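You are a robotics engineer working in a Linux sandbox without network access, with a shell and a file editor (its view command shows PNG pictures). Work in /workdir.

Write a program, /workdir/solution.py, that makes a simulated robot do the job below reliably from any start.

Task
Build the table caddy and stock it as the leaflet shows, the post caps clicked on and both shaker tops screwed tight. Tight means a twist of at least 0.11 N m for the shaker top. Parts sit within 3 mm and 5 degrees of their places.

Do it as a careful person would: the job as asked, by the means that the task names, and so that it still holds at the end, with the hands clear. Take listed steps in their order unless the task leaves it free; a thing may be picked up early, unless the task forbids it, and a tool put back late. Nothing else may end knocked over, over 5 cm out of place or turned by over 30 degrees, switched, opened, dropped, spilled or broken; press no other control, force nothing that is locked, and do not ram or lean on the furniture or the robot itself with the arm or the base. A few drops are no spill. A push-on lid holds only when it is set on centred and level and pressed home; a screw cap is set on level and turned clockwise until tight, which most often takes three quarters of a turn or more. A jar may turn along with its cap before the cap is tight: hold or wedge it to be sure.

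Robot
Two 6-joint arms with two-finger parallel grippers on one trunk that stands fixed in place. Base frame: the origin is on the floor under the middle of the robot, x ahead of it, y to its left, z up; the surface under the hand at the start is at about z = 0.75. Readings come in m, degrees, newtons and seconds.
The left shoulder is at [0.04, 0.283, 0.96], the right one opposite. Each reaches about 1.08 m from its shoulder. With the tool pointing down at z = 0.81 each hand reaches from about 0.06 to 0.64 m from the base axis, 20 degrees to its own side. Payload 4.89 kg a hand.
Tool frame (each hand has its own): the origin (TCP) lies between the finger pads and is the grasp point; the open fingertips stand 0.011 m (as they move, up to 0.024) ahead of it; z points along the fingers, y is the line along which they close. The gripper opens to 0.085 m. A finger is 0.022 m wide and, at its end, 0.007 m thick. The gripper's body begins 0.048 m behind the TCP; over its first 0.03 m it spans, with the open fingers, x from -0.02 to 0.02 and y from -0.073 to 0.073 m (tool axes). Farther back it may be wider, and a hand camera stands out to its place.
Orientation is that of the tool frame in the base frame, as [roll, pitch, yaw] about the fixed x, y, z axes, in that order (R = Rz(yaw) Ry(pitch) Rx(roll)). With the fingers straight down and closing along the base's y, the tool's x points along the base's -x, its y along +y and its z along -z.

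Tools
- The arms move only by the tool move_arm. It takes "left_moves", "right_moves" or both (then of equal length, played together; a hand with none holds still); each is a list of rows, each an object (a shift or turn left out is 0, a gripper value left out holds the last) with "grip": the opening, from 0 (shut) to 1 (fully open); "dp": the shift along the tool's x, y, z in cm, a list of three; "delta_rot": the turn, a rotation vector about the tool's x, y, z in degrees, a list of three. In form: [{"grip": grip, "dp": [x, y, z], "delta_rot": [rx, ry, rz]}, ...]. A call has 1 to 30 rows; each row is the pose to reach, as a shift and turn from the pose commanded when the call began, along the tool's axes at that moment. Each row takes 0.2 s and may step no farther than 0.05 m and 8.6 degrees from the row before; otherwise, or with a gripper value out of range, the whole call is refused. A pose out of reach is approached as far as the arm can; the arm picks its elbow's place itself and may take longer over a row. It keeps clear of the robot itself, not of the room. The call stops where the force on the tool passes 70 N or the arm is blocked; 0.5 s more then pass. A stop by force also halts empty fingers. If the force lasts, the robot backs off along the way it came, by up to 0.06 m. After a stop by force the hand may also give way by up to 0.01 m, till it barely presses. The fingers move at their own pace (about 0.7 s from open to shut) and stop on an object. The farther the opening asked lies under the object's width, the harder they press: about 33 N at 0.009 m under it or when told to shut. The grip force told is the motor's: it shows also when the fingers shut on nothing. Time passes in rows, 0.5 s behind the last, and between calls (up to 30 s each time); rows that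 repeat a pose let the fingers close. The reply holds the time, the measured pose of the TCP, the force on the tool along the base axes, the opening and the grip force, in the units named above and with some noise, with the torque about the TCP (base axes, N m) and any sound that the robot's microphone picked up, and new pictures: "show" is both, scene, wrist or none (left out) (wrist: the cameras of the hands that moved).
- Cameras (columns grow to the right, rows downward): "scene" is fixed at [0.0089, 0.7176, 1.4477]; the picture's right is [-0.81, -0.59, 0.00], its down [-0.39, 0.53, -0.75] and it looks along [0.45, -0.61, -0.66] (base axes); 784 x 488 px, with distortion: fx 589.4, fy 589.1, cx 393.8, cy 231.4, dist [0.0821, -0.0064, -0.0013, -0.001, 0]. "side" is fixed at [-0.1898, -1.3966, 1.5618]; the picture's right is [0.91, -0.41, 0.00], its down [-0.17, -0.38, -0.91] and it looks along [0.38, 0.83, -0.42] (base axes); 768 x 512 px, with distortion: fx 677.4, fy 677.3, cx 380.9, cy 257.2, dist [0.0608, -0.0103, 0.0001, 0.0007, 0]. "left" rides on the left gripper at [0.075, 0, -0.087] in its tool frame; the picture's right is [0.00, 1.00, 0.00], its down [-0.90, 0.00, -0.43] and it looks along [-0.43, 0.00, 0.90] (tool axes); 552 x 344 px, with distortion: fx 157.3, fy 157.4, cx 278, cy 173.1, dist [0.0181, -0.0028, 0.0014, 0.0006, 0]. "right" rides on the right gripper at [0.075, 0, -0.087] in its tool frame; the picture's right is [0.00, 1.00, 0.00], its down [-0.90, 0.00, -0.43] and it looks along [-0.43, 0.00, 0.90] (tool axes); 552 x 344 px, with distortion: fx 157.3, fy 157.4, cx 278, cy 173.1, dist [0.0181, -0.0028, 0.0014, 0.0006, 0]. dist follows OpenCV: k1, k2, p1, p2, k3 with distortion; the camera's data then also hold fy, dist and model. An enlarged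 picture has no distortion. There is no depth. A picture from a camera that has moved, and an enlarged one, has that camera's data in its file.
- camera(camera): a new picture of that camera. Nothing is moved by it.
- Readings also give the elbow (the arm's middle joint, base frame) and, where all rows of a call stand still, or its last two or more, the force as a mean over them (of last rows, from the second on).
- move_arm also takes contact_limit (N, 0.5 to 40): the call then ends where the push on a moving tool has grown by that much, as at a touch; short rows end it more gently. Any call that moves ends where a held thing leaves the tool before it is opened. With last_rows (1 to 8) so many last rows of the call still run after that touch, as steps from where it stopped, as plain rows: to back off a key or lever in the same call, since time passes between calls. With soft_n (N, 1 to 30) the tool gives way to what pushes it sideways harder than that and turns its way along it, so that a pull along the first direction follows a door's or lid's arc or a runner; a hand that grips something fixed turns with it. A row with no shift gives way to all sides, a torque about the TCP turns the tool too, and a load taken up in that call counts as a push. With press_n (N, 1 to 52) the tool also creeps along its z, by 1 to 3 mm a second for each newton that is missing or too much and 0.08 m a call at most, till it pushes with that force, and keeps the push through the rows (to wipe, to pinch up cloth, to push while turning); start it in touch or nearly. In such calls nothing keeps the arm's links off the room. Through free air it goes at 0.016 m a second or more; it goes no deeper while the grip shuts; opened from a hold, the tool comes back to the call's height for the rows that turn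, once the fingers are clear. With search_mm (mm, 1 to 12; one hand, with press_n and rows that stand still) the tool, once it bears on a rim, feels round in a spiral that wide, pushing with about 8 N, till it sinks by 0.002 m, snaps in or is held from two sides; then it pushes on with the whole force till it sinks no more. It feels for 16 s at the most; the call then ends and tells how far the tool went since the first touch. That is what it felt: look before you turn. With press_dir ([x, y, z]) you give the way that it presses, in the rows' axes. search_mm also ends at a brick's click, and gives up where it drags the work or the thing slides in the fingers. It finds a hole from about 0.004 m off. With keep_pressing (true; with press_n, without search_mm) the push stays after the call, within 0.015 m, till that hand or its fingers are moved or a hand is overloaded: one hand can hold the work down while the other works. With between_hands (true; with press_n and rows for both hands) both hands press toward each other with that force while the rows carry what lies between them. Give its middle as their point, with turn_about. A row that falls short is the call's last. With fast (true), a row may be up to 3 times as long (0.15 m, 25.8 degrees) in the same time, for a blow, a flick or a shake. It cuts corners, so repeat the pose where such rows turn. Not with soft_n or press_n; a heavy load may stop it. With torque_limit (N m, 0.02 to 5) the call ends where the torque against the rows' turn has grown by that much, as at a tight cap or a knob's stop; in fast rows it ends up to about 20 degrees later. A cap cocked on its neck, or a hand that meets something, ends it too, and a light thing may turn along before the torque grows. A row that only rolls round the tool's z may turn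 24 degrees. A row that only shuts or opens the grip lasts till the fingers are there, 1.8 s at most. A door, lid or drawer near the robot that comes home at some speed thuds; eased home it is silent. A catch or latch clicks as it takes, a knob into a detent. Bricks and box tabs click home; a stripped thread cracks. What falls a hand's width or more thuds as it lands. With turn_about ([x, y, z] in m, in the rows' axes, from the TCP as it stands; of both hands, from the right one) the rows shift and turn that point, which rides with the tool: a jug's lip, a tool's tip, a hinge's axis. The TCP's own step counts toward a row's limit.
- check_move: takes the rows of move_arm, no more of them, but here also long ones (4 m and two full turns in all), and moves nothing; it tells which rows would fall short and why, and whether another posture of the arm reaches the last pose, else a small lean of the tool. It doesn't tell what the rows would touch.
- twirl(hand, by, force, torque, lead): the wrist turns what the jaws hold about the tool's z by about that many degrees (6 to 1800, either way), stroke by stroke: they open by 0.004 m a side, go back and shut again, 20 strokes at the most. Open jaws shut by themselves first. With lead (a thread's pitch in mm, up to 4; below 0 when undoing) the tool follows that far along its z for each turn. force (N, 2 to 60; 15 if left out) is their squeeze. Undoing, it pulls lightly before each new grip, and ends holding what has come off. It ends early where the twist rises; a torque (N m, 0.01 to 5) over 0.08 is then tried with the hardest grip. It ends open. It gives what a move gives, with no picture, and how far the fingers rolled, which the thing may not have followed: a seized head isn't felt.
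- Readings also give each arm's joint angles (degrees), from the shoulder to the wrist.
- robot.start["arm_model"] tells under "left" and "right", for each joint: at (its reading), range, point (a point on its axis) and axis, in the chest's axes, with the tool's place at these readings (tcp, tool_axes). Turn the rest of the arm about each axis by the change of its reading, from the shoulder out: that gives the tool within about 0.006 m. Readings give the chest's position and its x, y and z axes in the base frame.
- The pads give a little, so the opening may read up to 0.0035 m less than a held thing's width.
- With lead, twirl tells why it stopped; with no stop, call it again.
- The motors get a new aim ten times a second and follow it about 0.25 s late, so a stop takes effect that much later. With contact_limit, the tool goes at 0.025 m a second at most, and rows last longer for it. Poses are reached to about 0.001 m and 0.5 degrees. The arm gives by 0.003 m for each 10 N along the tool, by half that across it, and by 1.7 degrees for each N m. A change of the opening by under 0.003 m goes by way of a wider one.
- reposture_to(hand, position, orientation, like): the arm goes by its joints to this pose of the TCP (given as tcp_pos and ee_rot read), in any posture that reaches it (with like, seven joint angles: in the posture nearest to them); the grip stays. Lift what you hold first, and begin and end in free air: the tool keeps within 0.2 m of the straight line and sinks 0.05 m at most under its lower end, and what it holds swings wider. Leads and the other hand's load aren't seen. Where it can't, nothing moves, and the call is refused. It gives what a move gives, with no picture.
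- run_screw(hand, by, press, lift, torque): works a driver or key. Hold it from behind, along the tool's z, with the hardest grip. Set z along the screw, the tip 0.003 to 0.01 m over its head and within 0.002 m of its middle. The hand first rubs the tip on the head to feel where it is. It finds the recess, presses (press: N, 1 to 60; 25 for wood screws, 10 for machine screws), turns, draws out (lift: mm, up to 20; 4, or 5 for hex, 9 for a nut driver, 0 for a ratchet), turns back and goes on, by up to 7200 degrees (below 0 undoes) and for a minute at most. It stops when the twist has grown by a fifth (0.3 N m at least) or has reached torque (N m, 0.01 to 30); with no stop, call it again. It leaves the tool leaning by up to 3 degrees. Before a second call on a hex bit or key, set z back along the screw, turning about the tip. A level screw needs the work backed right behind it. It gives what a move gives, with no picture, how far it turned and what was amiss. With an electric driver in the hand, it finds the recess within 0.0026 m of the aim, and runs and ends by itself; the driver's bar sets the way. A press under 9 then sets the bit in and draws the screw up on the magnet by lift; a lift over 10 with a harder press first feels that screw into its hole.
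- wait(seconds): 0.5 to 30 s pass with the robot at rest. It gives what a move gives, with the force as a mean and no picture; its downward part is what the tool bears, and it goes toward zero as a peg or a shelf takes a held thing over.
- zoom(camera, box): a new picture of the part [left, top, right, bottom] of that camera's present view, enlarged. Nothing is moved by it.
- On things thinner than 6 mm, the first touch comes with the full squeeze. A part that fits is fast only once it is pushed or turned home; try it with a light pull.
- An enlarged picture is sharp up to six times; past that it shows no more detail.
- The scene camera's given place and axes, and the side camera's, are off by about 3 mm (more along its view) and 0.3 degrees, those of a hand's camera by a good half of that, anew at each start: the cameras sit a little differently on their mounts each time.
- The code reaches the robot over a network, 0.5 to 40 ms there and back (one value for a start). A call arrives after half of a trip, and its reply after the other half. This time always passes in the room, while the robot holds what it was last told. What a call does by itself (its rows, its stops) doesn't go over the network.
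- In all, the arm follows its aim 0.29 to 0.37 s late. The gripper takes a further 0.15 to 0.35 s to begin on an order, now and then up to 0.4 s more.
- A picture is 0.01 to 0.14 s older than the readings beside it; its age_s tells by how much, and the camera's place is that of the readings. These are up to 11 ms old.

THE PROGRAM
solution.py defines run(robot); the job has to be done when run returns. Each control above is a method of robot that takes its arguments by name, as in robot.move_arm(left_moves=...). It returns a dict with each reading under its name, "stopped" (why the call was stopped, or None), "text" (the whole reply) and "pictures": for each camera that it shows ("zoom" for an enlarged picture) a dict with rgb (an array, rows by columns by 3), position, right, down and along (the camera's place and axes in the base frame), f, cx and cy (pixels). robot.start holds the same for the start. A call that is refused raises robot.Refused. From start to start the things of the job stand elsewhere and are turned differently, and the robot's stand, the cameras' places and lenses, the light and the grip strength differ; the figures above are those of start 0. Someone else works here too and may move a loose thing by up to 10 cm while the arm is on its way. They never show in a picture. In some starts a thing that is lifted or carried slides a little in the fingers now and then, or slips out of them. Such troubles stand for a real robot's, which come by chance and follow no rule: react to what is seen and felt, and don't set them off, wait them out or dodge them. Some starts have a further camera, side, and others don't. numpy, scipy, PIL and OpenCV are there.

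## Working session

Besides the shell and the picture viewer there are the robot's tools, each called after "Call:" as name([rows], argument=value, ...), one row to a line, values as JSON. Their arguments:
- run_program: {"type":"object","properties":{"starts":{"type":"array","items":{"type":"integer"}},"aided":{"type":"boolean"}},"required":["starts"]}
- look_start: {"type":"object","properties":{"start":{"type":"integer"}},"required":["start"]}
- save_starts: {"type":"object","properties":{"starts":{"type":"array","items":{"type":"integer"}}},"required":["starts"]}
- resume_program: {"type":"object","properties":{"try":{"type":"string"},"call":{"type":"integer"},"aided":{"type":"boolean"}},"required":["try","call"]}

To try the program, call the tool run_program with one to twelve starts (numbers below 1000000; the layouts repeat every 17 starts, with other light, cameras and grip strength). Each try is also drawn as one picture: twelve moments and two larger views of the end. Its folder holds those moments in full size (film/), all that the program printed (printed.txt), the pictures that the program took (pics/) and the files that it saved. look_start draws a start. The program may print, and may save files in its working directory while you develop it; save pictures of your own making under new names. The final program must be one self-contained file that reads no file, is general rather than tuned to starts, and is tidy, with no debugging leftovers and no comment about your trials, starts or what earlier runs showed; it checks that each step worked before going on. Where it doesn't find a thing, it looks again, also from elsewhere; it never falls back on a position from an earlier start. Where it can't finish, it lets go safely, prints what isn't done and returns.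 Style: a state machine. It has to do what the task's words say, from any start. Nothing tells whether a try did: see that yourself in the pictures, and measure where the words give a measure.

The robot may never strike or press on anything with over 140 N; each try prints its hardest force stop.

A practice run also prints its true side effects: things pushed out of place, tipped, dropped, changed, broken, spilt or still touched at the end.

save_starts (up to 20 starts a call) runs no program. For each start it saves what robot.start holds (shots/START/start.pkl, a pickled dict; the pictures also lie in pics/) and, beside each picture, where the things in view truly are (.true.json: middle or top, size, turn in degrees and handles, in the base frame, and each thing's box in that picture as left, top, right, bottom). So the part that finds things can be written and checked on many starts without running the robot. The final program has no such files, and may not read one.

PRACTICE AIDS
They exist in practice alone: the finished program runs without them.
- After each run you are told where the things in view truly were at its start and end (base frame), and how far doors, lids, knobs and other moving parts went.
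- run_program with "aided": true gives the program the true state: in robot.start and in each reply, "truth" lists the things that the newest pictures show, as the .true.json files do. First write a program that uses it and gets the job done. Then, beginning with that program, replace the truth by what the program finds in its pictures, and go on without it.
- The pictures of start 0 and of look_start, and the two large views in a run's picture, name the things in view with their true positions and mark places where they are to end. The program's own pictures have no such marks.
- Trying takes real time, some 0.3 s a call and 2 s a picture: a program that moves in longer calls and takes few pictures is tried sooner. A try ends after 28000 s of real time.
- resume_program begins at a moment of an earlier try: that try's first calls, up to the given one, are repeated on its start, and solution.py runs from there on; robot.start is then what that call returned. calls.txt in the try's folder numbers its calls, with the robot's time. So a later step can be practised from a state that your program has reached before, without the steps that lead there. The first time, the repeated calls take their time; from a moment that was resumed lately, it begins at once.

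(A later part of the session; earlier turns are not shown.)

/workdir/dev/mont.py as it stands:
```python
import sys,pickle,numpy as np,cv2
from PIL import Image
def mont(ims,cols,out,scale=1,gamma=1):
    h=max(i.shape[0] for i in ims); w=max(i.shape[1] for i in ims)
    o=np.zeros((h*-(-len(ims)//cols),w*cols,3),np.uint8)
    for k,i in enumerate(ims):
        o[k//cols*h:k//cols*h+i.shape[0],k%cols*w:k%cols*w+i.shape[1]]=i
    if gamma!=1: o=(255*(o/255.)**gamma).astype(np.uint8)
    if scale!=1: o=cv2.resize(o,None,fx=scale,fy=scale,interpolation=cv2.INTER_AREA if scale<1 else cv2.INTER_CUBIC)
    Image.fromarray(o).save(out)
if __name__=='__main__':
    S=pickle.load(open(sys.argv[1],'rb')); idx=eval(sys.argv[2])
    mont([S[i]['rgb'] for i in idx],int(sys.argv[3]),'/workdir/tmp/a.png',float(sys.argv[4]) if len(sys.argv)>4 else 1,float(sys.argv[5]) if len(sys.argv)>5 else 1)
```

```bash
cd /workdir && cat dev/src/75_hands.py dev/src/80_fitter.py
```

```text
# ------------------------------------------------------------ taking and setting

MEETINGS = pose(Rotation.random(4000, 0).as_matrix(), RANDOM.uniform((0.36, -0.15, 1.02), (0.52, 0.15, 1.14), (4000, 3)))


def hands_gap(poses, giving, taking):
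    """For each pose of a taking hand in the frame of a giving one, their least gap as one comes and the other goes."""
    gaps = np.full(len(poses), 0.006)
    for back in np.arange(0, 0.07, 0.015):
        for mine, theirs, between in [(giving, taking + 0.014 * (back > 0), poses @ shift(z=-back)), (giving + 0.01, taking, shift(z=back) @ poses)]:
            for (first, _), (second, _) in itertools.product(hand(mine), hand(theirs)):
                gaps = np.minimum(gaps, first.gap(second, between, 0.006))
    return gaps


class Hands(Finder):
    """Taking hold of parts and setting them down."""

    def sweep_gap(self, body, tools, way, lengths, ignore=()):
        """For each tool pose, the least gap on a straight way that starts there."""
        poses = np.stack([moved(tools, way * length) for length in lengths], 1)
        return self.world.gap(body, poses.reshape(-1, 4, 4), ignore, 0.006).reshape(len(tools), -1).min(1)

    def stand_off(self, body, T, way, margin, ignore=(), least=0.0):
        """The first pose on a straight way from T where the body has the margin all round."""
        poses = moved(T, way * np.arange(least, 0.24, 0.006)[:, None])
        return poses[np.argmax(np.append(self.world.gap(body, poses[:-1], ignore, margin) >= margin, True))]

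    def takings(self, arm, part, grasp):
        """The ways, as plans, in which the arm can take the part with this grasp."""
        tools = part.pose @ turns(part.kind) @ grasp.tool
        tools = tools[np.min([arm.slack(T) for T in (tools, tools @ shift(z=-0.08), moved(tools, 0.08 * Z))], 0) > 2]
        if len(tools):
            tools = tools[self.sweep_gap(hand(grasp.width), tools, Z, (0, 0.02, 0.045), [part]) > 0.8 * MM]
        if len(tools):
            other = self.world.other(arm).parking
            tools = tools[np.min([self.world.elbow_room(arm, hand(OPEN), T, other) for T in (tools, tools @ shift(z=-0.08))], 0) > 0.02]
        plans = []
        for play in (0.014, 0.007):
            if len(tools) and not plans:
                gaps = self.sweep_gap(hand(grasp.width + play), tools, -tools[:, :3, 2], np.arange(0, 0.1, 0.012))
                costs = 0.05 * self.effort(arm, tools) + 0.006 / np.maximum(gaps, MM)
                plans = [Plan(cost, arm, grasp, tool, grasp.width + play) for cost, tool, gap in zip(costs, tools, gaps) if gap > 1.5 * MM]
        return plans

    def headroom(self, seat):
        """The rise that takes a part from its seat clear of the caddy."""
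        return Z * (max(part.hull[:, 2].max() for part in self.parts if part is self.base or part.seat is not None) + 0.03 - seat[2, 3])

    def settings(self, arm, part, grasp, seat):
        """The tool poses, and their costs, with which the arm can set the part on its seat with this grasp."""
        tools = seat @ turns(part.kind) @ grasp.poise @ grasp.tool
        tools = tools[np.minimum(arm.slack(tools), arm.slack(moved(tools, self.headroom(seat)))) > 2]
        if not len(tools):
            return tools, np.zeros(0)
        gaps = self.sweep_gap(hand(grasp.width + 0.004), tools, Z, np.arange(0, 0.1, 0.016), [part])
        costs = 0.006 / np.maximum(gaps, MM) + 6 / np.minimum(arm.slack(tools), 20)
        return tools[gaps > 0.6 * MM], costs[gaps > 0.6 * MM]

    def setting(self, arm, seat):
        """The tool pose with which the arm sets its load, as it sits in the fingers, on a seat; None if there is none."""
        for rise in (0, 2 * MM, 4 * MM):
            tools, costs = self.settings(arm, arm.load, arm.load.grasp, moved(seat, rise * Z))
            if len(tools):
                return moved(tools[np.argmin(costs + 0.1 * self.effort(arm, tools))], -rise * Z)
        return None

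    def plan(self, part, seat):
        """The best way to take a part so that it can be set on its seat; None if there is none."""
        plans = []
        for (rank, grasp), (order, arm) in itertools.product(enumerate(SETTING_GRASPS[part.kind]), enumerate(self.handiest(part.middle))):
            handicap = 1.5 * (rank // 2) + 2 * order
            if not plans or handicap + 2.3 < min(plan.cost for plan in plans):
                costs = self.settings(arm, part, grasp, seat)[1]
                plans += [plan._replace(cost=plan.cost + costs.min() + handicap) for plan in self.takings(arm, part, grasp)] if len(costs) else []
        return min(plans, key=lambda plan: plan.cost, default=None)

    def detour(self, part, seat=None):
        """A way to take a part so as to set it down more upright, to hand it over, or at least to lay it where there is more room."""
        plans = [plan for grasp in any_grasps(part.kind) if (part.pose @ turns(part.kind) @ grasp.tool)[:, 2, 2].min() < -0.6
                 for arm in self.arms for plan in self.takings(arm, part, grasp) if tilt(plan.tool) > 125]
        best = {}
        for plan in sorted(plans, key=lambda plan: plan.cost + 0.05 * (180 - tilt(plan.tool)) + 100 * norm(plan.tool[:3, 3] - part.middle)):
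            best.setdefault((plan.arm, id(plan.grasp)), plan)
        for way in self.ways_on(part, seat):
            for plan in best.values():
                if way(plan.arm, plan.grasp) is not None:
                    return plan
        return None

    def ways_on(self, part, seat):
        """What may be done, best first, with a part that cannot go straight to its seat: each a function of the arm and its grasp."""
        lying = level(part.kind.shape, part.pose)
        yield self.resting(part, np.eye(4), seat)
        if tilt(lying) > 135:
            yield self.resting(part, spin(X, 90), seat)
        if seat is not None and part.kind not in LIDS:
            yield lambda arm, grasp: self.meeting(arm, part, grasp, seat)
        yield self.resting(part, lying)

    def resting(self, part, attitude, seat=None):
        """A function that gives, for an arm and its grasp, the tool pose that sets the part on a free spot in this attitude, or None.

        With a seat, the spot is one from which the part can be taken on with ease."""
        shape, spots = part.kind.shape, [] if part.kind in BOARDS else self.world.free_spots(part)
        rest = pose(attitude[:3, :3]) @ shift(*-shape.middle)
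        rests = spin(Z, np.arange(0, 360, 30)) @ moved(rest, -apply(rest, shape.hull)[:, 2].min() * Z)
        handy = functools.cache(lambda k, j: seat is None or self.could_take(part, moved(rests[j], spots[k]), seat))

        def way(arm, grasp):
            tools = rests @ max(turns(part.kind) @ grasp.tool, key=lambda T: tilt(rest @ T).round())
            body = hand(grasp.width + 0.008)
            drop = max(2.5 * MM - apply(tools[0], body[0][0].hull)[:, 2].min(), 0)
            for k, spot in enumerate(spots if tilt(tools[0]) > 120 and drop < 7 * MM else []):
                there = moved(tools, spot + drop * Z)
                usable = np.minimum(arm.slack(there), arm.slack(moved(there, 0.1 * Z))) > 8
                if usable.any():
                    usable[usable] = ((self.sweep_gap(body, there[usable], Z, (0, 0.03, 0.06), [part]) > 1.5 * MM)
                                      & (self.world.elbow_room(arm, hand(OPEN), there[usable], self.world.other(arm).parking) > 0.02))
                for j in sorted(np.flatnonzero(usable), key=self.effort(arm, there).__getitem__)[:4]:
                    if handy(k, j):
                        return there[j]
            return None

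        return way

    def blocker(self, part, seat):
        """The loose part that stands most in the hand's way to this one; None if moving those about would not help."""
        others = [other for other in self.loose(*KIT) if other is not part and other.gap(part, 0.15) < 0.15]
        self.parts[:] = [other for other in self.parts if other not in others]
        plan = others and self.approach(part, seat)
        self.parts += others
        if not plan:
            return None
        way = plan.tool @ pose(p=np.outer(np.arange(0, -0.1, -0.02), Z))
        return min(others, key=lambda other: min(other.kind.shape.gap(shape, inv(other.pose) @ way, 0.1).min() for shape, _ in hand(plan.opening)))

    def approach(self, part, seat):
        """A way to take a part, straight to its seat if it has one and that can be done; None if there is none."""
        return (seat is not None and self.plan(part, seat)) or self.detour(part, seat)

    def could_take(self, part, T, seat):
        """Whether the part, if it were at a pose, could be taken with ease to its seat, or stood up if it lies."""
        actual, part.pose = part.pose, T
        if tilt(T) > 45:
            able = any(self.takings(arm, part, grasp) for grasp in any_grasps(part.kind) if tilt(grasp.tool) > 120 for arm in self.arms)
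        else:
            able = (plan := self.plan(part, seat)) is not None and plan.cost < 12
        part.pose = actual
        return able

    def meeting(self, giver, part, grasp, seat):
        """For a handover: the giver's tool pose, and the taker's plan with its tool pose in the part's frame; None if there is none."""
        taker, back, standing = self.world.other(giver), shift(z=-0.08), self.resting(part, np.eye(4))
        poses = MEETINGS @ shift(*-part.kind.shape.middle)
        poses = poses[(tilt(poses) < (30 if part.kind in POTS else 180))
                      & (np.minimum(giver.slack(poses @ grasp.tool), giver.slack(poses @ grasp.tool @ back)) > 10)]
        for onward in SETTING_GRASPS[part.kind]:
            if not len(self.settings(taker, part, onward, seat)[0]) and standing(taker, onward) is None:
                continue
            tools = (part.kind.flips[:, None] @ turns(part.kind) @ onward.tool).reshape(-1, 4, 4)
            gaps = hands_gap(inv(grasp.tool) @ tools, grasp.width, onward.width)
            for tool in tools[np.argsort(-gaps)][:min(6, np.sum(gaps > 2 * MM))]:
                slack = np.minimum(taker.slack(poses @ tool), taker.slack(poses @ tool @ back))
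                usable = poses[slack > 10]
                for T in usable[np.argsort(self.effort(giver, usable @ grasp.tool) + self.effort(taker, usable @ tool))][:12]:
                    if (self.world.gap(hand(OPEN), T @ np.stack([grasp.tool, tool, tool @ back]), [part]).min() > 0.029
                            and self.world.elbow_room(giver, hand(OPEN), (T @ grasp.tool)[None], taker.parking)[0] > 0.029
                            and self.world.elbow_room(taker, hand(onward.width), (T @ tool @ back)[None], T @ grasp.tool)[0] > 0.029):
                        return T @ grasp.tool, Plan(0, taker, onward, tool, onward.width + 0.014)
        return None

    def seize(self, plan, part):
        """Bring the open hand over the part, make sure that it is still there, and close the fingers on it."""
        arm, tool, name = plan.arm, plan.tool, part.kind.name
        self.travel(arm, self.stand_off(hand(plan.opening), tool, -tool[:3, 2], 0.014, least=0.07), plan.opening, rest=2)
        if not self.still_there(arm, part, at(tool, 0.012 * Z)):
            raise Trouble(f"the {name} is not where it was")
        if arm.ease(tool, 4) > 2.5 * MM:
            raise Trouble(f"the hand met something on its way to the {name}")
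        arm.settle(tool)
        if abs(arm.grip(0) - plan.grasp.width) > 2.5 * MM:
            raise Trouble(f"the fingers did not close on the {name}")
        middle = at(inv(plan.grasp.tool), part.kind.shape.middle)
        offset = (at(inv(arm.tcp) @ tool, middle) - middle) * (1, 0, 1)
        arm.load, part.grasp = part, plan.grasp._replace(tool=plan.grasp.tool @ shift(*-offset))
        part.pose = arm.tcp @ part.held

    def withdraw(self, arm):
        """Draw the hand out till it has room all round: upwards, or back along its fingers if that is freer."""
        body, ways = arm.body(), [Z] if arm.load else [Z, -arm.aim[:3, 2]]
        way = max(ways, key=lambda way: self.sweep_gap(body, arm.aim[None], way, np.arange(0.006, 0.08, 0.012), [arm.load])[0])
        arm.follow(self.stand_off(body, arm.aim, way, 0.015, [arm.load]), step=0.012)

    def hover(self, arm, tool):
        """Bring the load straight above where the tool pose would set it."""
        self.travel(arm, self.stand_off(arm.body(), tool, Z, 0.024, [arm.load]), rest=2)

    def lower(self, arm, tool, limit=3):
        """Lower the load till it stands."""
        if arm.ease(moved(tool, -2.5 * MM * Z), limit) > 7 * MM:
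            raise Trouble(f"the {arm.load.kind.name} does not go down to its place")

    def release(self, arm):
        part, arm.load = arm.load, None
        arm.grip(arm.width + 0.005)
        return part

    def put_down(self, arm, tool):
        self.hover(arm, tool)
        self.lower(arm, tool)
        part = self.release(arm)
        self.withdraw(arm)
        part.sure = False

    def hand_over(self, giver, tool, plan):
        part = giver.load
        self.travel(giver, tool, rest=2)
        labelled = part.pose
        self.refit_load(giver, self.watch(part))
        now = min(part.pose @ part.kind.flips, key=lambda T: angle_between(T, labelled))
        self.seize(plan._replace(tool=now @ plan.tool), part)
        giver.load = None
        giver.grip(giver.width + 0.01)
        giver.follow(giver.aim @ shift(z=-0.08), step=0.012)
        self.park(giver)


# ------------------------------------------------------------- fitting the parts

# For each board: the heights over its seat (mm) at which it enters a slot, and by how many degrees it is tipped there.
ENTRIES = {LONG: [(55, 1.2)], END: [(55, 1.2)], HANDLE: [(27.5, 1.2)], DIVIDER: [(55, 1.2), (27.5, 0)]}
# The twist (N m) at which a top counts as tight; the middle of a pot's pocket, and the degrees that the pot can turn in it.
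TIGHT_TWIST, POCKET, WEDGED = 0.2, np.array([86.8, 26.8]) * MM, 27


class Fitter(Hands):
    """The joints of the caddy: slots, click caps and threads; and setting right what sits askew."""

    def strain(self, arm):
        """The upward push on a held board and its twist in its own plane, each as a share of what counts as catching."""
        return np.array([arm.force[2] / 2.5, arm.moment @ arm.load.pose[:3, 1] / 0.11])

    def thread(self, arm, tool, level, tip):
        """Lower a board into its slots, tipped so that its ends enter in turn; where it catches, feel round in a spiral.

        Gives the tool pose that fits."""
        board, lead = tool @ arm.load.held, arm.load.kind.shape.high[0] / MM * math.radians(tip)
        tipped = turned(tool, math.copysign(math.radians(tip), -arm.load.grasp.tool[0, 3]) * board[:3, 1], board[:3, 3])
        height = deepest = level + lead + 1
        if arm.sink_to(moved(tipped, height * MM * Z)):
            calm, catches, centre, aside = self.strain(arm), 0, 0 * X, 0 * X
            while catches < 14:
                height -= 1.1
                arm.inch(moved(tipped, aside + height * MM * Z))
                push, twist = self.strain(arm) - calm
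                if max(push, abs(twist)) > 1:
                    if height < deepest - 2:
                        deepest, catches, centre = height, 0, aside
                    height, catches = height + 3, catches + 1
                    aside = centre + at(spin(Z, 137.5 * catches), 0.4 * math.sqrt(catches) * MM * X)
                elif height < level - lead - 4:
                    arm.follow(moved(tool, aside + (height - lead) * MM * Z), rest=0)
                    return moved(tool, aside)
        raise Trouble(f"the {arm.load.kind.name} does not enter its slots")

    def slide_in(self, arm, tool):
        for level, tip in ENTRIES[arm.load.kind]:
            tool = self.thread(arm, tool, level, tip)
        self.lower(arm, tool, 6)

    def stand_in(self, arm, tool):
        """Stand a pot or a pack in its pocket; where it catches on the rim, try a little to each side."""
        for x, y in ((0, 0), (3, 0), (-3, 0), (0, 2.5), (0, -2.5)):
            aside = self.base.pose[:3, :3] @ (x * MM, y * MM, 0)
            arm.follow(moved(tool, aside + (arm.aim - tool)[2, 3] * Z), rest=0)
            if not arm.ease(moved(tool, aside + 0.02 * Z), 4):
                if arm.sink_to(moved(tool, 3 * MM * Z)):
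                    return self.lower(arm, tool)
                break
            arm.follow(moved(arm.aim, 4 * MM * Z), rest=0)
        raise Trouble(f"the {arm.load.kind.name} does not enter its pocket")

    def click_on(self, arm, tool):
        """Press a cap on to its stud till it is heard to snap."""
        if arm.sink_to(moved(tool, 0.011 * Z)):
            for limit in (25, 35):
                heard = len(self.link.heard)
                arm.ease(moved(tool, -0.0004 * limit * Z), limit, step=0.002)
                if any("snap" in sound or "click" in sound for sound in self.link.heard[heard:]):
                    arm.follow(tool)
                    return
        raise Trouble("the post cap did not click on")

    def free_arc(self, arm, top, seat):
        """The tool pose at which the longest clockwise stroke begins that the hand has room for on a top, and its degrees."""
        grasp = SETTING_GRASPS[TOP][0]
        tools = seat @ spin(Z, np.arange(0, -360, -7.5)) @ grasp.tool
        free = arm.slack(tools) > 3
        if free.any():
            free[free] = self.sweep_gap(hand(grasp.width + 0.007), tools[free], Z, (0, 0.01, 0.04), [top]) > 2.5 * MM
        lengths = [np.argmin(np.append(np.roll(free, -k), False)) for k in range(len(free))]
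        return tools[np.argmax(lengths)], min(7.5 * (max(lengths) - 1), 120)

    def settings(self, arm, part, grasp, seat):
        if part.kind is not TOP:
            return super().settings(arm, part, grasp, seat)
        tool, degrees = self.free_arc(arm, part, seat)
        if degrees < 40 or tilt(grasp.tool) < 165 or arm.slack(moved(tool, self.headroom(seat))) < 2:
            return np.zeros((0, 4, 4)), np.zeros(0)
        tool = turned(tool, swing(at(tool @ inv(grasp.tool), Z) - at(tool @ inv(grasp.tool), 0 * Z), Z), tool[:3, 3])
        return moved(tool, seat[:3, 3] - (tool @ inv(grasp.tool))[:3, 3])[None], np.array([150 / degrees])

    def set_on_neck(self, arm, tool):
        """Rest a top on its pot's neck, and start its thread."""
        if not arm.sink_to(moved(tool, 0.014 * Z)) or not 0.001 < arm.ease(tool, 3, step=0.002) < 0.008:
            raise Trouble("the shaker top does not rest on its pot")
        start = arm.aim
        if self.stroke(arm, 40, -4 * MM * Z, 8):
            arm.follow(start)
            raise Trouble("the shaker top sits cocked on its pot")

    def stroke(self, arm, degrees, push, step):
        """Turn a top clockwise while aiming off by a push.  Tells whether its twist rose to that of a tight one."""
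        rows = moved(arm.aim, push) @ spin(Z, np.r_[0, np.arange(0, degrees, step), degrees])
        return not arm.play([*rows, arm.aim @ spin(Z, degrees)], torque_limit=TIGHT_TWIST)

    def regrip(self, arm, tool):
        """Open the fingers round a top, roll the hand to a pose, and close them again."""
        grasp = SETTING_GRASPS[TOP][0]
        roll = arm.side * (arm.posture(arm.aim)[0][5] - arm.posture(tool)[0][5])
        arm.play(list(arm.aim @ spin(Z, np.linspace(0, roll, 2 + int(abs(roll) / 20)))), grasp.width + 0.007)
        if norm((arm.aim - tool)[:3, 3]) > 0.1 * MM:
            arm.follow(tool)
        arm.grip(0)
        arm.load.grasp = grasp

    def screw_home(self, arm, seat, home):
        """Screw the held top down.  Tells whether it got tight.

        Its pot, slid to the middle of the pocket, turns along till its corners are wedged, and is turned back afterwards."""
        x, y, z = (inv(self.base.pose) @ seat)[:3, 3]
        middle = self.base.pose @ shift(*np.sign((x, y)) * POCKET, z)
        arm.follow(moved(arm.aim, (middle - seat)[:3, 3]), step=0.002)
        start, degrees = self.free_arc(arm, arm.load, middle)
        tight, turned_by = False, 0
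        while not tight and turned_by < 1200:
            self.regrip(arm, start)
            tight = self.stroke(arm, degrees, -5 * MM * Z, 8 if turned_by + degrees <= 500 else 3)
            turned_by += degrees
        self.regrip(arm, start @ spin(Z, WEDGED))
        arm.follow(start @ spin(Z, WEDGED / 2), moved(start, (home - start)[:3, 3] * (1, 1, 0)), step=0.002)
        return tight

    def nudge(self, part, seat):
        """Grip a part where it stands in the caddy, and shift it to its seat.  Tells whether the hand could get at it."""
        if plan := self.plan(part, seat):
            self.seize(plan, part)
            goal = min(seat @ turns(part.kind) @ part.grasp.tool, key=lambda T: angle_between(T, plan.tool))
            goal = moved(goal, (plan.arm.aim - goal)[2, 3] * Z + 0.4 * MM * Z)
            if not plan.arm.ease(goal, 8, step=0.001):
                plan.arm.settle(goal)
            self.release(plan.arm)
            self.withdraw(plan.arm)
        return bool(plan)

    def drag(self, pack, seat):
        """Press two fingertips on a pack's top, and slide it to its seat.  Tells whether the hand could get at it."""
        error = inv(seat) @ pack.pose
        outward = 1.5 * MM * np.sign(pack.seat[1, 3]) * Y
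        start = pose(error[:3, :3], error[:3, 3] * (1, 0.5, 0) + outward)
        tools = seat @ start @ spin(Z, np.array([90, 270])) @ pinch((0, 0, pack.kind.shape.high[2] / MM), 60, 0).tool
        options = [(arm, tool) for arm in self.handiest(pack.middle) for tool in tools[np.argsort(self.effort(arm, tools))]
                   if min(arm.slack(tool), arm.slack(moved(tool, 0.12 * Z))) > 2
                   and self.sweep_gap(hand(0.06), tool[None], Z, np.arange(0, 0.1, 0.016), [pack])[0] > 0.6 * MM]
        if not options:
            return False
        arm, tool = options[0]
        self.travel(arm, self.stand_off(hand(0.06), tool, Z, 0.014), 0.06)
        if arm.ease(moved(tool, -2 * MM * Z), 3) < 7 * MM:
            arm.play([arm.aim] * 6, press_n=7)
            way = seat[:3, :3] @ (-error[:3, 3] * (1, 1, 0))
            goal = moved(turned(arm.aim, turn_between(pack.pose, seat) * Z, arm.aim[:3, 3]), way + 1.6 * MM * unit(way))
            arm.follow(goal, step=0.001, rest=2, press_n=7)
            arm.follow(moved(arm.aim, 6 * MM * Z))
        self.withdraw(arm)
        return True
```

```bash
cd /workdir && cat dev/src/90_job.py dev/xd.py dev/build.py dev/off.py; cat tmp/t2.py tmp/sv.py
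```

```text
# ---------------------------------------------------------------------- the job

class Job(Fitter):
    """The state machine.  Each state is a method that does its work and returns the next state."""

    MOST_TROUBLES, MOST_FAILURES = 30, 6

    def __init__(self, robot):
        super().__init__(robot)
        self.part = self.seat = None
        self.strays, self.capped = [], []
        self.passed = self.troubles = self.slack_tops = 0

    def run(self):
        state = self.survey
        while state:
            try:
                state = state()
            except Trouble as trouble:
                print(f"Trouble: {trouble}.")
                self.troubles += 1
                state = None if state == self.stop else self.recover if self.troubles < self.MOST_TROUBLES else self.stop
        self.report()

    def open_seats(self, step):
        filled = [part.seat for part in self.parts] + self.capped
        return [(kind, seat) for kind, seat in step if not any(seat is other for other in filled)]

    def holder(self):
        return next((arm for arm in self.arms if arm.load), None)

    def pot_under(self, seat):
        return min((part for part in self.parts if part.kind in POTS and not part.loose), key=lambda pot: norm((pot.seat - seat)[:3, 3]))

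    def target(self):
        """Where the part at hand is to go, in the base frame of the robot; None if it is only to be moved aside."""
        if self.seat is not None and self.part.kind is TOP:
            return self.pot_under(self.seat).pose @ shift(z=TIGHT * MM)
        return None if self.seat is None else self.base.pose @ self.seat

    def survey(self):
        """Find the base, and at first also all else."""
        for arm in self.arms:
            arm.follow(moved(arm.aim, max(1.12 - arm.aim[2, 3], 0) * Z))
        views, heights = self.find_base()
        if len(self.parts) > 1:
            return self.carry if self.holder() else self.choose
        self.take_stock(views, heights)
        return self.count

    def count(self):
        """Look closely at each loose part, and look again for those that are missing."""
        while suspects := [part for part in self.loose(*KIT) if not part.sure]:
            self.study(min(suspects, key=lambda part: norm(part.middle - self.handiest(part.middle)[0].aim[:3, 3])))
        for kind, number in KIT.items():
            while len(self.loose(kind)) < number:
                self.seek(kind)
        return self.choose

    def choose(self):
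        """Pick the next part and its seat, in the order of the leaflet; a step that is complete is inspected first."""
        self.part = self.seat = None
        for number, step in enumerate(STEPS):
            options = [(part, seat) for kind, seat in self.open_seats(step) for part in self.loose(kind) or [self.seek(kind)]]
            if options:
                self.part, self.seat = min(options, key=lambda option: (option[0].failures, tilt(option[0].pose) < 12))
                return self.take
            if number == self.passed:
                return self.inspect
        return self.stop

    def hindrance(self, part, target):
        """A loose part that leans on this one, or stands where this one is to go."""
        for other in self.loose(*KIT):
            leans = tilt(other.pose) > tilt(part.pose) + 12 and other.gap(part, 0.003) < 0.002
            blocks = target is not None and other.gap(Part(part.kind, target), 0.003) < 0.002
            if other is not part and (leans or blocks):
                return other
        return None

    def take(self):
        """Pick up the part at hand; if something is in the way, that is moved aside first."""
        part = self.part = self.confirm(self.part)
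        if part.failures > self.MOST_FAILURES:
            raise Trouble(f"the {part.kind.name} has been tried too often")
        target = self.target()
        hindrance = self.hindrance(part, target)
        if not hindrance and (plan := self.approach(part, target)):
            self.seize(plan, part)
            self.withdraw(plan.arm)
            return self.carry
        part.failures += 1
        if not (hindrance := hindrance or self.blocker(part, target)):
            raise Trouble(f"the hand cannot get at the {part.kind.name}")
        self.part, self.seat, self.world.wanted = hindrance, None, part
        return self.take

    def carry(self):
        """Bring the part over its seat; if the grasp does not allow that, put it down or hand it over."""
        arm, part, target = self.holder(), self.part, self.target()
        if target is not None and (tool := self.setting(arm, target)) is not None:
            self.hover(arm, tool)
            return self.fit
        self.refit_load(arm)
        part.failures += 1
        for way in self.ways_on(part, target) if part.failures <= self.MOST_FAILURES else []:
            found = way(arm, part.grasp)
            if isinstance(found, tuple):
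                self.hand_over(arm, *found)
                return self.carry
            if found is not None:
                self.put_down(arm, found)
                return self.choose
        raise Trouble(f"the {part.kind.name} cannot be brought to its place")

    def fit(self):
        """Measure the part in the fingers, and join it to the caddy."""
        arm, part = self.holder(), self.part
        watcher = None
        if part.kind in (*BOARDS, *PACKS) or part.failures or not self.still_there(arm, self.base, self.target()[:3, 3], 0.1):
            watcher = self.watch(part, apply(self.base.pose, [(a * POST[0] * MM, b * POST[1] * MM, STUD * MM) for a, b in CORNERS]))
        if watcher:
            self.refit_base(self.caddy_views(watcher))
        self.refit_load(arm, watcher)
        if part.kind is TOP:
            pot = self.pot_under(self.seat)
            self.examine(pot, [self.peek(looker, pot.middle + 0.02 * Z, 0.045) for looker in (arm, watcher) if looker])
        target = self.target()
        tool = self.setting(arm, target)
        if tool is None or angle_between(tool, arm.aim) > 20:
            return self.carry
        arm.follow(moved(tool, (arm.aim - tool)[2, 3] * Z))
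        if part.kind in BOARDS:
            self.slide_in(arm, tool)
        elif part.kind is CAP:
            self.click_on(arm, tool)
        elif part.kind is TOP:
            self.set_on_neck(arm, tool)
        else:
            self.stand_in(arm, tool)
        part.seat, part.failures = self.seat, 0
        if part.kind is TOP:
            return self.screw
        self.release(arm).pose = target
        self.withdraw(arm)
        return self.choose

    def screw(self):
        """Screw a top tight.  From then on, the pot and its top are one part."""
        arm, pot = self.holder(), self.pot_under(self.seat)
        self.slack_tops += 1
        self.slack_tops -= self.screw_home(arm, self.target(), self.base.pose @ self.seat)
        self.release(arm)
        self.withdraw(arm)
        pot.kind, pot.pose, pot.failures = SHAKER, self.base.pose @ pot.seat, 0
        self.parts.remove(self.part)
        self.capped.append(self.seat)
        return self.choose

    def askew(self, part, millimetres=2, degrees=3):
        """Whether a part that has play in the caddy is off its seat by more than so much."""
        error = inv(self.base.pose @ part.seat) @ part.pose
        shifted = part.kind in (*POTS, *PACKS) and norm(error[:2, 3]) > millimetres * MM
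        return shifted or (part.kind in (DIVIDER, *POTS, *PACKS) and abs(heading(error)) > degrees)

    def inspect(self):
        """Look at what the last step has fitted.  Lids were checked by sound and twist; here it is what they may have shifted."""
        kinds = [kind for kind, _ in STEPS[self.passed]]
        kinds = {CAP: [DIVIDER], TOP: [SHAKER], WAD: PACKS}.get(kinds[0], kinds)
        parts = [part for part in self.parts if part.seat is not None and part.kind in kinds]
        views = self.view_caddy([part for part in parts if part.kind not in BOARDS])
        for part in parts:
            if not (self.examine(part, views) or part.kind is SHAKER or self.found_seated(part)):
                raise Trouble(f"the {part.kind.name} is not on its seat")
        self.strays = [part for part in parts if self.askew(part) and part.failures < 4]
        if self.strays:
            return self.adjust
        self.passed += 1
        return self.choose

    def adjust(self):
        """Set right the parts that the inspection found askew."""
        for part in self.strays:
            part.failures += 1
            if not (self.drag if part.kind in PACKS else self.nudge)(part, self.base.pose @ part.seat):
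                part.failures = 4
        return self.inspect

    def recover(self):
        """Get both hands clear, and put in doubt what was believed of the part at hand."""
        for arm in self.arms:
            if arm.load and not arm.load.loose:
                self.release(arm)
            arm.grip(0 if arm.load else min(arm.width + 0.006, OPEN))
            self.withdraw(arm)
        if self.part:
            self.part.failures += 1
            self.part.sure = bool(self.holder())
            if self.part.failures > self.MOST_FAILURES:
                return self.stop
        if not self.base.sure:
            return self.survey
        if self.holder():
            return self.carry
        return self.take if self.part in self.parts and self.part.loose else self.choose

    def stop(self):
        """Put down whatever is held, and draw both hands clear."""
        for arm in self.arms:
            if arm.load:
                tool = self.resting(arm.load, level(arm.load.kind.shape, arm.load.pose))(arm, arm.load.grasp)
                if tool is not None:
                    self.hover(arm, tool)
                arm.ease(moved(arm.aim, (TABLE - arm.load.hull[:, 2].min() - 0.003) * Z), 3)
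                self.release(arm)
            self.withdraw(arm)
        for arm in self.arms:
            self.park(arm)

    def report(self):
        undone = [f"a {kind.name} is not fitted" for step in STEPS for kind, _ in self.open_seats(step)]
        undone += ["a shaker top is not tight"] * self.slack_tops
        undone += [f"a {part.kind.name} may be askew" for part in self.parts if part.seat is not None and self.askew(part, 3, 5)]
        print("Not done: " + "; ".join(undone) + "." if undone else "The caddy is built and stocked.")


def run(robot):
    Job(robot).run()
import pickle, time, glob, io, os, sys, gzip, traceback
np.set_printoptions(precision=2,suppress=True,linewidth=200)
def desc(T): return '(%.1f %.1f %.1f) yaw %.1f tilt %.1f'%(*(T[:3,3]*1000),heading(T),tilt(T))
def upright(x,y,z,yaw): return shift(x,y,z)@spin(Z,yaw)
def rel(A,B):
    D=inv(A)@B; return 'd=(%.1f %.1f %.1f) r=(%.1f %.1f %.1f)'%(*(D[:3,3]*1e3),*np.degrees(turn_between(np.eye(4),D)))
def fm(a): return 'F=%s M=%s w=%.1f'%(a.force,a.moment,a.width*1e3)
def said(L): return ' | '.join(s for s in L.readings['text'].split('\n') if not s.startswith(('left_','right_','clock','chest','left joints','right joints')))[:300]
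G={'n':0,'t0':time.time(),'link':None,'quiet':False}
def log(*a):
    if G['quiet']: return print(*a)
    with open('log.txt','a') as f: print(*a,file=f)
_print=print
def print(*a,**k):
    if 'file' not in k and not G['quiet']: log('!!',G['n'],*a); a=(G['n'],)+a
    _print(*a,**k)
_call=Link.call
def call(self,name,**k):
    G['n']+=1; G['link']=self; r=_call(self,name,**k)
    for s in r['text'].splitlines():
        if s.startswith('heard'): log('!! sound',G['n'],s)
    return r
Link.call=call
STATIC={k:v for k,v in globals().items() if isinstance(v,(Kind,Shape))}
STATIC.update({k+'.shape':v.shape for k,v in list(STATIC.items()) if isinstance(v,Kind)})
STATIC.update({'seat%d_%d'%(i,j):s for i,st in enumerate(STEPS) for j,(k,s) in enumerate(st)})
CLASSES={k:v for k,v in globals().items() if isinstance(v,type) and v.__module__==Kind.__module__}
def dump(path,obj,extra={}):
    ids={id(v):k for k,v in {**STATIC,**CLASSES}.items()}; ids.update(extra)
    class P(pickle.Pickler):
        def persistent_id(self,o):
            if isinstance(o,Shape) and id(o) not in ids: return ('finger',int(round(2e3*(o.solids[-8][0][1]-o.solids[-8][1][1]+.0)*1)) if False else [w for w in FING if FING[w] is o][0])
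            return ids.get(id(o))
    os.makedirs(os.path.dirname(path),exist_ok=True)
    with gzip.open(path,'wb',1) as f: P(f).dump(obj)
FING={}
_fs=finger_shape
def finger_shape(w): FING[w]=_fs(w); return FING[w]
def undump(path,robot=None):
    G['dir']=os.path.dirname(os.path.dirname(path))
    class U(pickle.Unpickler):
        def persistent_load(self,k): return finger_shape(k[1]) if isinstance(k,tuple) else {'robot':robot,'none':None,**STATIC,**CLASSES}[k]
    return U(gzip.open(path,'rb')).load()
_vi=View.__init__
def vi(self,*a,**k): _vi(self,*a,**k); self.n=G['n']-G.get('n0',0)*0
View.__init__=vi
View.__getstate__=lambda self:{k:v for k,v in self.__dict__.items() if k not in('rgb','tone','hues','grain','_maps')}
PICS={}
def picfile(v):
    import json
    if G['dir'] not in PICS:
        fs=glob.glob(G['dir']+'/pics/*zoom.json'); js=[json.load(open(f)) for f in fs]
        PICS[G['dir']]=(fs,np.array([[*np.array(j['position'])*1e3,j['f'],j['cx'],j['cy'],int(os.path.basename(f).split('_')[0])*1e-3] for j,f in zip(js,fs)]))
    fs,K=PICS[G['dir']]; v.file=fs[np.abs(K-[*v.given[:3,3]*1e3,v.focal,*v.centre,v.n*1e-3]).sum(1).argmin()][:-4]+'png'; return v.file
def vs(self,d):
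    from PIL import Image
    self.__dict__.update(d); self._maps={}; self.rgb=np.array(Image.open(picfile(self)).convert('RGB'))
    self.tone=cv2.GaussianBlur(np.sqrt(self.rgb.astype(np.float32)+8),(0,0),0.8)
View.__setstate__=vs
_play=Arm.play
def play(self,poses,width=None,**o):
    want=poses[-1]; L=self.link; ok='exc'
    try: ok=_play(self,poses,width,**o); return ok
    finally: log('   ',G['n'],'%.1f'%L.readings['clock'],self.name[0],len(poses),'' if width is None else 'w%.0f'%(width*1e3),' '.join('%s=%.3g'%(k[:7],v) for k,v in o.items()),ok,(self.tcp[:3,3]*1e3).round(1),'err',((self.tcp-want)[:3,3]*1e3).round(1),np.degrees(turn_between(want,self.tcp)).round(1),fm(self),said(L)[:140])
Arm.play=play
def kname(sh): return [k for k,v in STATIC.items() if v is sh][0][:-6]
def recorded(name):
    f=globals()[name]
    def g(*a,**k):
        r=f(*a,**k); who=sys._getframe(1).f_code.co_name
        if who in('study','still_there','refit_base','refit_load','examine','turn_back','calibrate'):
            sh=a[0].shape if isinstance(a[0],Kind) else a[0]; T=a[1][0] if np.ndim(a[1])==3 else a[1]; G['k']=G.get('k',0)+1
            log(' >',G['n'],who,kname(sh),'sup %.2f n %d'%(r.support,r.count),rel(T,r.pose),desc(r.pose),'col %.2f'%colouring(a[0],r.pose,a[2]) if name=='identify' else '')
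            if not G['quiet']: dump('./rec/%04d_%s_%s_%d.pkl'%(G['n'],who,kname(sh),G['k']),(name,a,k,r))
        return r
    globals()[name]=g
for name in('fit','best_fit','identify'): recorded(name)
_detect=detect
def detect(kind,*a):
    r=_detect(kind,*a); log(' > detect',kind.name,' '.join('%.2f(%.0f %.0f t%.0f)'%(s,*at(T,kind.shape.middle)[:2]*1e3,tilt(T)) for s,T in r[:6]))
    if not G['quiet']: G['k']=G.get('k',0)+1; dump('./rec/%04d_detect_%s_%d.pkl'%(G['n'],kname(kind.shape),G['k']),('detect',(kind,a[0],a[1].astype(np.float16),*a[2:]),{},r))
    return r
def staged(name):
    f=getattr(Job,name)
    def g(self):
        L=self.link; log('==',G['n'],name,'%.0fs'%L.readings['clock'],'real %.0f cpu %.0f'%(time.time()-G['t0'],time.process_time()),self.part.kind.name if self.part else '')
        if G['n'] and not G['quiet']:
            L.readings.pop('pictures',None); L.readings.pop('truth',None)
            dump('./ck/%04d_%s_%.1f.pkl'%(G['n'],name,L.readings['clock']),(self,name,G['n']),{id(L.robot):'robot',id(self.world.room):'none',id(self.world.clutter):'none'})
        return f(self)
    setattr(Job,name,g)
for name in 'survey count choose take carry fit screw inspect adjust recover stop'.split(): staged(name)
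_seize=Hands.seize
def seize(self,plan,part):
    log(' > seize',part.kind.name,plan.arm.name,'cost %.1f open %.0f'%(plan.cost,plan.opening*1e3),'tool',desc(plan.tool),'grasp',desc(plan.grasp.tool)); return _seize(self,plan,part)
Hands.seize=seize
def restore(path,robot=None):
    job,name,n=undump(path,robot); job.world.__dict__.setdefault('table',np.zeros(GRID.shape[:2],bool)); job.world.__dict__.setdefault('wanted',None); job.world.note_relief(); G['n']=n
    for a in job.arms:
        if np.ndim(a.doubt)==0: a.doubt=Arm.SCATTER
    job.__dict__.pop('askew',None); job.__dict__.setdefault('slack_tops',0); job.__dict__.setdefault('capped',[])
    for p in job.parts: p.pose=trued(p.pose)
    return job,name
def run(robot):
    if robot.start['clock']>1:
        want=open('/workdir/dev/resume.txt').read().split()
        path=[f for w in want for f in glob.glob('/workdir/runs/%s*/ck/%04d_%s*_%.1f.pkl'%(w.split(':')[0],int(w.split(':')[1]),w.split(':')[2],robot.start['clock']))][0]
        job,name=restore(path,robot); _print('resume',path)
        def first():
            del job.survey; return getattr(job,name)
        job.survey=first
    else: job=Job(robot)
    try: job.run()
    finally:
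        b=job.base.pose
        log('END %.0fs real %.0f cpu %.0f'%(job.link.readings['clock'],time.time()-G['t0'],time.process_time()),'base',desc(b))
        for p in job.parts:
            if p.seat is not None: log('  final',p.kind.name,rel(b@p.seat,p.pose))
import glob,sys
src=''.join(open(f).read() for f in sorted(glob.glob('/workdir/dev/src/*.py')))
src=src.rstrip('\n')+'\n'
open('/workdir/dev/sol.py','w').write(src)
if len(sys.argv)>1:
    tail='' if sys.argv[1]=='final' else '\n\n'+''.join(open(f'/workdir/dev/{a}.py').read()+'\n' for a in sys.argv[1:])
    open('/workdir/solution.py','w').write(src+tail)
print(src.count('\n'),'lines')
import sys; sys.path.insert(0,'/workdir/dev')
def offline(*tails):
    src=open('/workdir/dev/sol.py').read()+''.join(open(f'/workdir/dev/{a}.py').read()+'\n' for a in ('xd',)+tails)
    import types; m=types.ModuleType('<run_path>'); sys.modules['<run_path>']=m; exec(compile(src,'sol','exec'),m.__dict__); m.G['quiet']=True; return m
import sys,glob; sys.path.insert(0,'dev')
from off import offline
m=offline(); globals().update({k:v for k,v in m.__dict__.items() if not k.startswith('__') and k!='print'})
for K in ('PEPPER','TOP'):
    f=sorted(glob.glob('runs/044_start57/rec/*detect_%s*'%K))[0]
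    _,(kind,V,H,taken,n),_,r=undump(f); H=H.astype(float)
    for s in blobs(kind,V,H)[:14]:
        near=facing(V,s)
        if near:
            sc,T=search(kind,s,near,.9); print(K,s*1e3,'%.2f'%sc,'so %.2f'%stands_out(kind,T,H),desc(T))
    if K=='TOP':
        for v in V:
            p=v.project(np.array([.32,-.2,.765]))
            if v.within(p): print(v.sample(v.hues,p[None,None]),v.camera.cast)
import sys,glob; sys.path.insert(0,'dev')
from off import offline
m=offline(); globals().update({k:v for k,v in m.__dict__.items() if not k.startswith('__') and k!='print'})
import dv
f=sorted(glob.glob('runs/%s/rec/*detect_PEPPER*'%sys.argv[1]))[int(sys.argv[2])]
_,(kind,V,H,taken,n),_,r=undump(f)
im,px=dv.ortho(V,reg=((.2,.9),(-.6,.45)),px=.001)
h=np.nan_to_num(H.astype(float)); hm=cv2.applyColorMap(np.clip(h/.16*255,0,255).astype(np.uint8),cv2.COLORMAP_TURBO)
x0,y0=cells(np.array([.2,-.6])); x1,y1=cells(np.array([.9,.45]))
hm=cv2.resize(hm[x0:x1,y0:y1][::-1,::-1],im.shape[1::-1],interpolation=0)
cv2.imwrite('tmp/a.png',np.vstack([im[...,::-1],hm]))
```

```bash
cd /workdir && python3 dev/build.py && python3 tmp/sv.py 044_start57 0 && cat dev/dv.py tmp/t1.py; ls runs | tail -20; ls runs/044_start57/rec | grep detect
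```

```text
2188 lines
import sys,pickle,json,time
sys.path.insert(0,'/workdir/dev')
from sol import *
from mont import mont
np.set_printoptions(precision=2,suppress=True,linewidth=200)
def overlay(view,items,k=1,gamma=0.75,others=()):
    im=cv2.resize((255*(view.rgb/255.)**gamma).astype(np.uint8),None,fx=k,fy=k,interpolation=cv2.INTER_CUBIC)
    for shape,T in items:
        e=view.edges(shape,T,2,[o for o in others if o[1] is not T])
        if e:
            for uv in view.project(e.points): cv2.circle(im,tuple(int(a) for a in((uv+.5)*k-.5)*16),int(8*k+4),(255,0,255),-1,cv2.LINE_AA,4)
    return im
def upright(x,y,z,yaw): return shift(x,y,z)@spin(Z,yaw)
def desc(T): return '(%.1f %.1f %.1f) yaw %.2f tilt %.2f'%(*(T[:3,3]*1000),heading(T),tilt(T))
def dimfit(make,d0,sig,groups,reaches=(12,8,5,3,3,2)):
    """groups: list of [T, views, free]"""
    d=np.array(d0,float); sig=np.array(sig,float); n=len(d); G=len(groups); st=np.zeros(n+6*G)
    for reach in reaches:
        sh=make(*d); alts=[]
        for k in range(n):
            for e in (1e-3,-1e-3):
                a=make(*(d+e*np.eye(n)[k]))
                if len(a.core)==len(sh.core): break
            alts.append((a,e))
        rows=[];F=[]
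        for gi,(T,views,free) in enumerate(groups):
            for v in views:
                e=v.edges(sh,T,reach)
                if not e: continue
                g=v.gradients(e,at(T,sh.middle))[0]; eye=at(inv(T),v.eye)
                J=np.zeros((len(g),len(st))); J[:,n+6*gi:n+6*gi+6]=g@free
                for k,(a,eps) in enumerate(alts):
                    if len(a.core)==len(sh.core): J[:,k]=((apply(T,a.contour(eye)[0][e.index])-e.points)*g[:,:3]).sum(1)/eps*sig[k]
                rows.append(J);F.append(e)
        J=np.vstack(rows); off=np.vstack([e.offsets for e in F]); w=np.vstack([e.strengths for e in F]); s=np.zeros(len(st))
        for b in np.geomspace(reach/2,max(0.7,reach/5),8):
            q=w*np.exp(-.5*((off-(J@s)[:,None])/b)**2); t=q.sum(1); ww=t/(t+.2)/b**2
            H=J.T@(J*ww[:,None])+np.eye(len(st)); s=np.linalg.solve(H,J.T@(ww*(q*off).sum(1)/(t+1e-9))-st)
        st+=s; d=d+s[:n]*sig
        for gi,g in enumerate(groups):
            m=g[2]@s[n+6*gi:n+6*gi+6]; g[0]=moved(turned(g[0],m[3:],at(g[0],sh.middle)),m[:3])
    print('dims',d,'+-',np.sqrt(np.diag(np.linalg.inv(H)))[:n]*sig,'support %.2f'%np.minimum(t,1).mean(),[desc(g[0]) for g in groups])
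    return make(*d)
import glob
DATA={int(d.split('start')[-1]):d for d in sorted(glob.glob('/workdir/runs/01[345]_start*'))}
def load(s):
    S=pickle.load(open(DATA[s]+'/shots.pkl','rb')); truth=pickle.load(open(DATA[s]+'/truth.pkl','rb')); return S,truth
def views(S,C=None):
    C=C or {'left':Camera(),'right':Camera()}; V=[]
    for p in S:
        T=p['tcp'] if not isinstance(p['tcp'],tuple) else pose(p['tcp'][1],p['tcp'][0])
        v=View(p,C[p['hand']],T); v.tag=p['tag']; v.hand=p['hand']; v.tcp=T; V.append(v)
    return V,C
SHAPES={n:k.shape for n,k in dict(base=BASE,mat=MAT,handle=HANDLE,divider=DIVIDER,cap=CAP,top=TOP,salt=SALT,pepper=PEPPER,chilli=CHILLI,picks=PICKS,wad=WAD,carton=CARTON,**{'long board':LONG,'end board':END}).items()}
KINDS={n:[k for k in globals().values() if isinstance(k,Kind) and k.shape is s][0] for n,s in SHAPES.items()}
def calibrated(s):
    S,truth=load(s); V,C=views(S)
    b=truth[0]; T=upright(*b['centre'][:2],.75,b['yaw'])
    f=fit(SHAPES['base'],T,[v for v in V if v.tag=='base'],freedom((1,1,.2),(0.01,0.01,2)),reaches=(16,10,6,4,3,2),cameras=list(C.values()))
    for h in C: C[h].cast=np.median(np.concatenate([v.hues[::4,150:400:4,:2].reshape(-1,2) for v in V if v.tag=='survey' and v.hand==h]),0)
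    return V,truth,C,f
NAMES={'caddy base':'base','handle board':'handle','long board':'long board','end board':'end board','cross divider':'divider','salt pot':'salt','pepper pot':'pepper','chilli pot':'chilli','toothpick pot':'picks','sugar sachet carton':'carton','cream napkin wad':'wad','post cap':'cap'}
def truth_poses(truth):
    out=[]
    for t in truth:
        n=NAMES[t['name']]; sh=SHAPES[n]; T=upright(*t['centre'],t['yaw']+(180 if n=='wad' else 0))@shift(z=-sh.middle[2])
        out.append((n,T,abs(t['tilt']-(90 if n=='wad' else 0))<4))
    return out
def ortho(SV,h=.77,reg=((.15,.95),(-.7,.78)),px=.0017):
    xs,ys=np.arange(*reg[0],px)[::-1],np.arange(*reg[1],px)[::-1]; G=np.stack([*np.meshgrid(xs,ys,indexing='ij'),np.full((len(xs),len(ys)),h)],-1)
    best=np.argmin([abs(ys-v.eye[1]) for v in SV],0); im=np.zeros(G.shape,np.uint8)
    for k,v in enumerate(SV): im[:,best==k]=cv2.remap(v.rgb,v.project(G).astype(np.float32),None,cv2.INTER_LINEAR)[:,best==k]
    return (255*(im/255.)**.8).astype(np.uint8),lambda P:(int((ys[0]-P[1])/px),int((xs[0]-P[0])/px))
import sys; sys.path.insert(0,'dev')
from dv import *
for s in sorted(DATA)[int(sys.argv[1])::2]:
    r=calibrated(s); V=r[0]; truth=load(s)[1]
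    SV=[v for v in V if v.tag=='survey' and v.eye[1]<0.49]
    h=relief([[v for v in SV if v.hand==a] for a in('left','right')])
    d=detect(FULL_RACK,SV,h,[],3)
    T=fit(FULL_RACK.shape,d[0][1],facing(SV,d[0][1][:3,3],6),freedom((4,4,.3),(.01,.01,2)),(),(6,4,3,2)).pose
    hb=[t for t in truth if t['name'].startswith('handle')][0]
    print(s%17,len(SV),'%.2f'%max(v.eye[1] for v in V if v.tag=='survey'),['%.2f'%x[0] for x in d],desc(T),((T@seat(0,86,8))[:2,3]-hb['centre'][:2])*1e3,hb['yaw'],flush=True)
032_start0
033_start0
034_start0
035_start0
036_start0
037_start0
038_start0
039_start0
040_start0
041_start0
042_start0
043_start35
043_start38
043_start41
044_start52
044_start53
044_start54
044_start57
044_start58
044_start61
0034_detect_BASE_1.pkl
0081_detect_CAP_12.pkl
0081_detect_CARTON_5.pkl
0081_detect_CHILLI_7.pkl
0081_detect_FULL_RACK_3.pkl
0081_detect_MAT_4.pkl
0081_detect_PEPPER_10.pkl
0081_detect_PICKS_8.pkl
0081_detect_SALT_9.pkl
0081_detect_TOP_11.pkl
0081_detect_WAD_6.pkl
0509_detect_PEPPER_81.pkl
0543_detect_PEPPER_82.pkl
0579_detect_PEPPER_83.pkl
0613_detect_PEPPER_84.pkl
0651_detect_PEPPER_85.pkl
0687_detect_PEPPER_86.pkl
0721_detect_PEPPER_87.pkl
```

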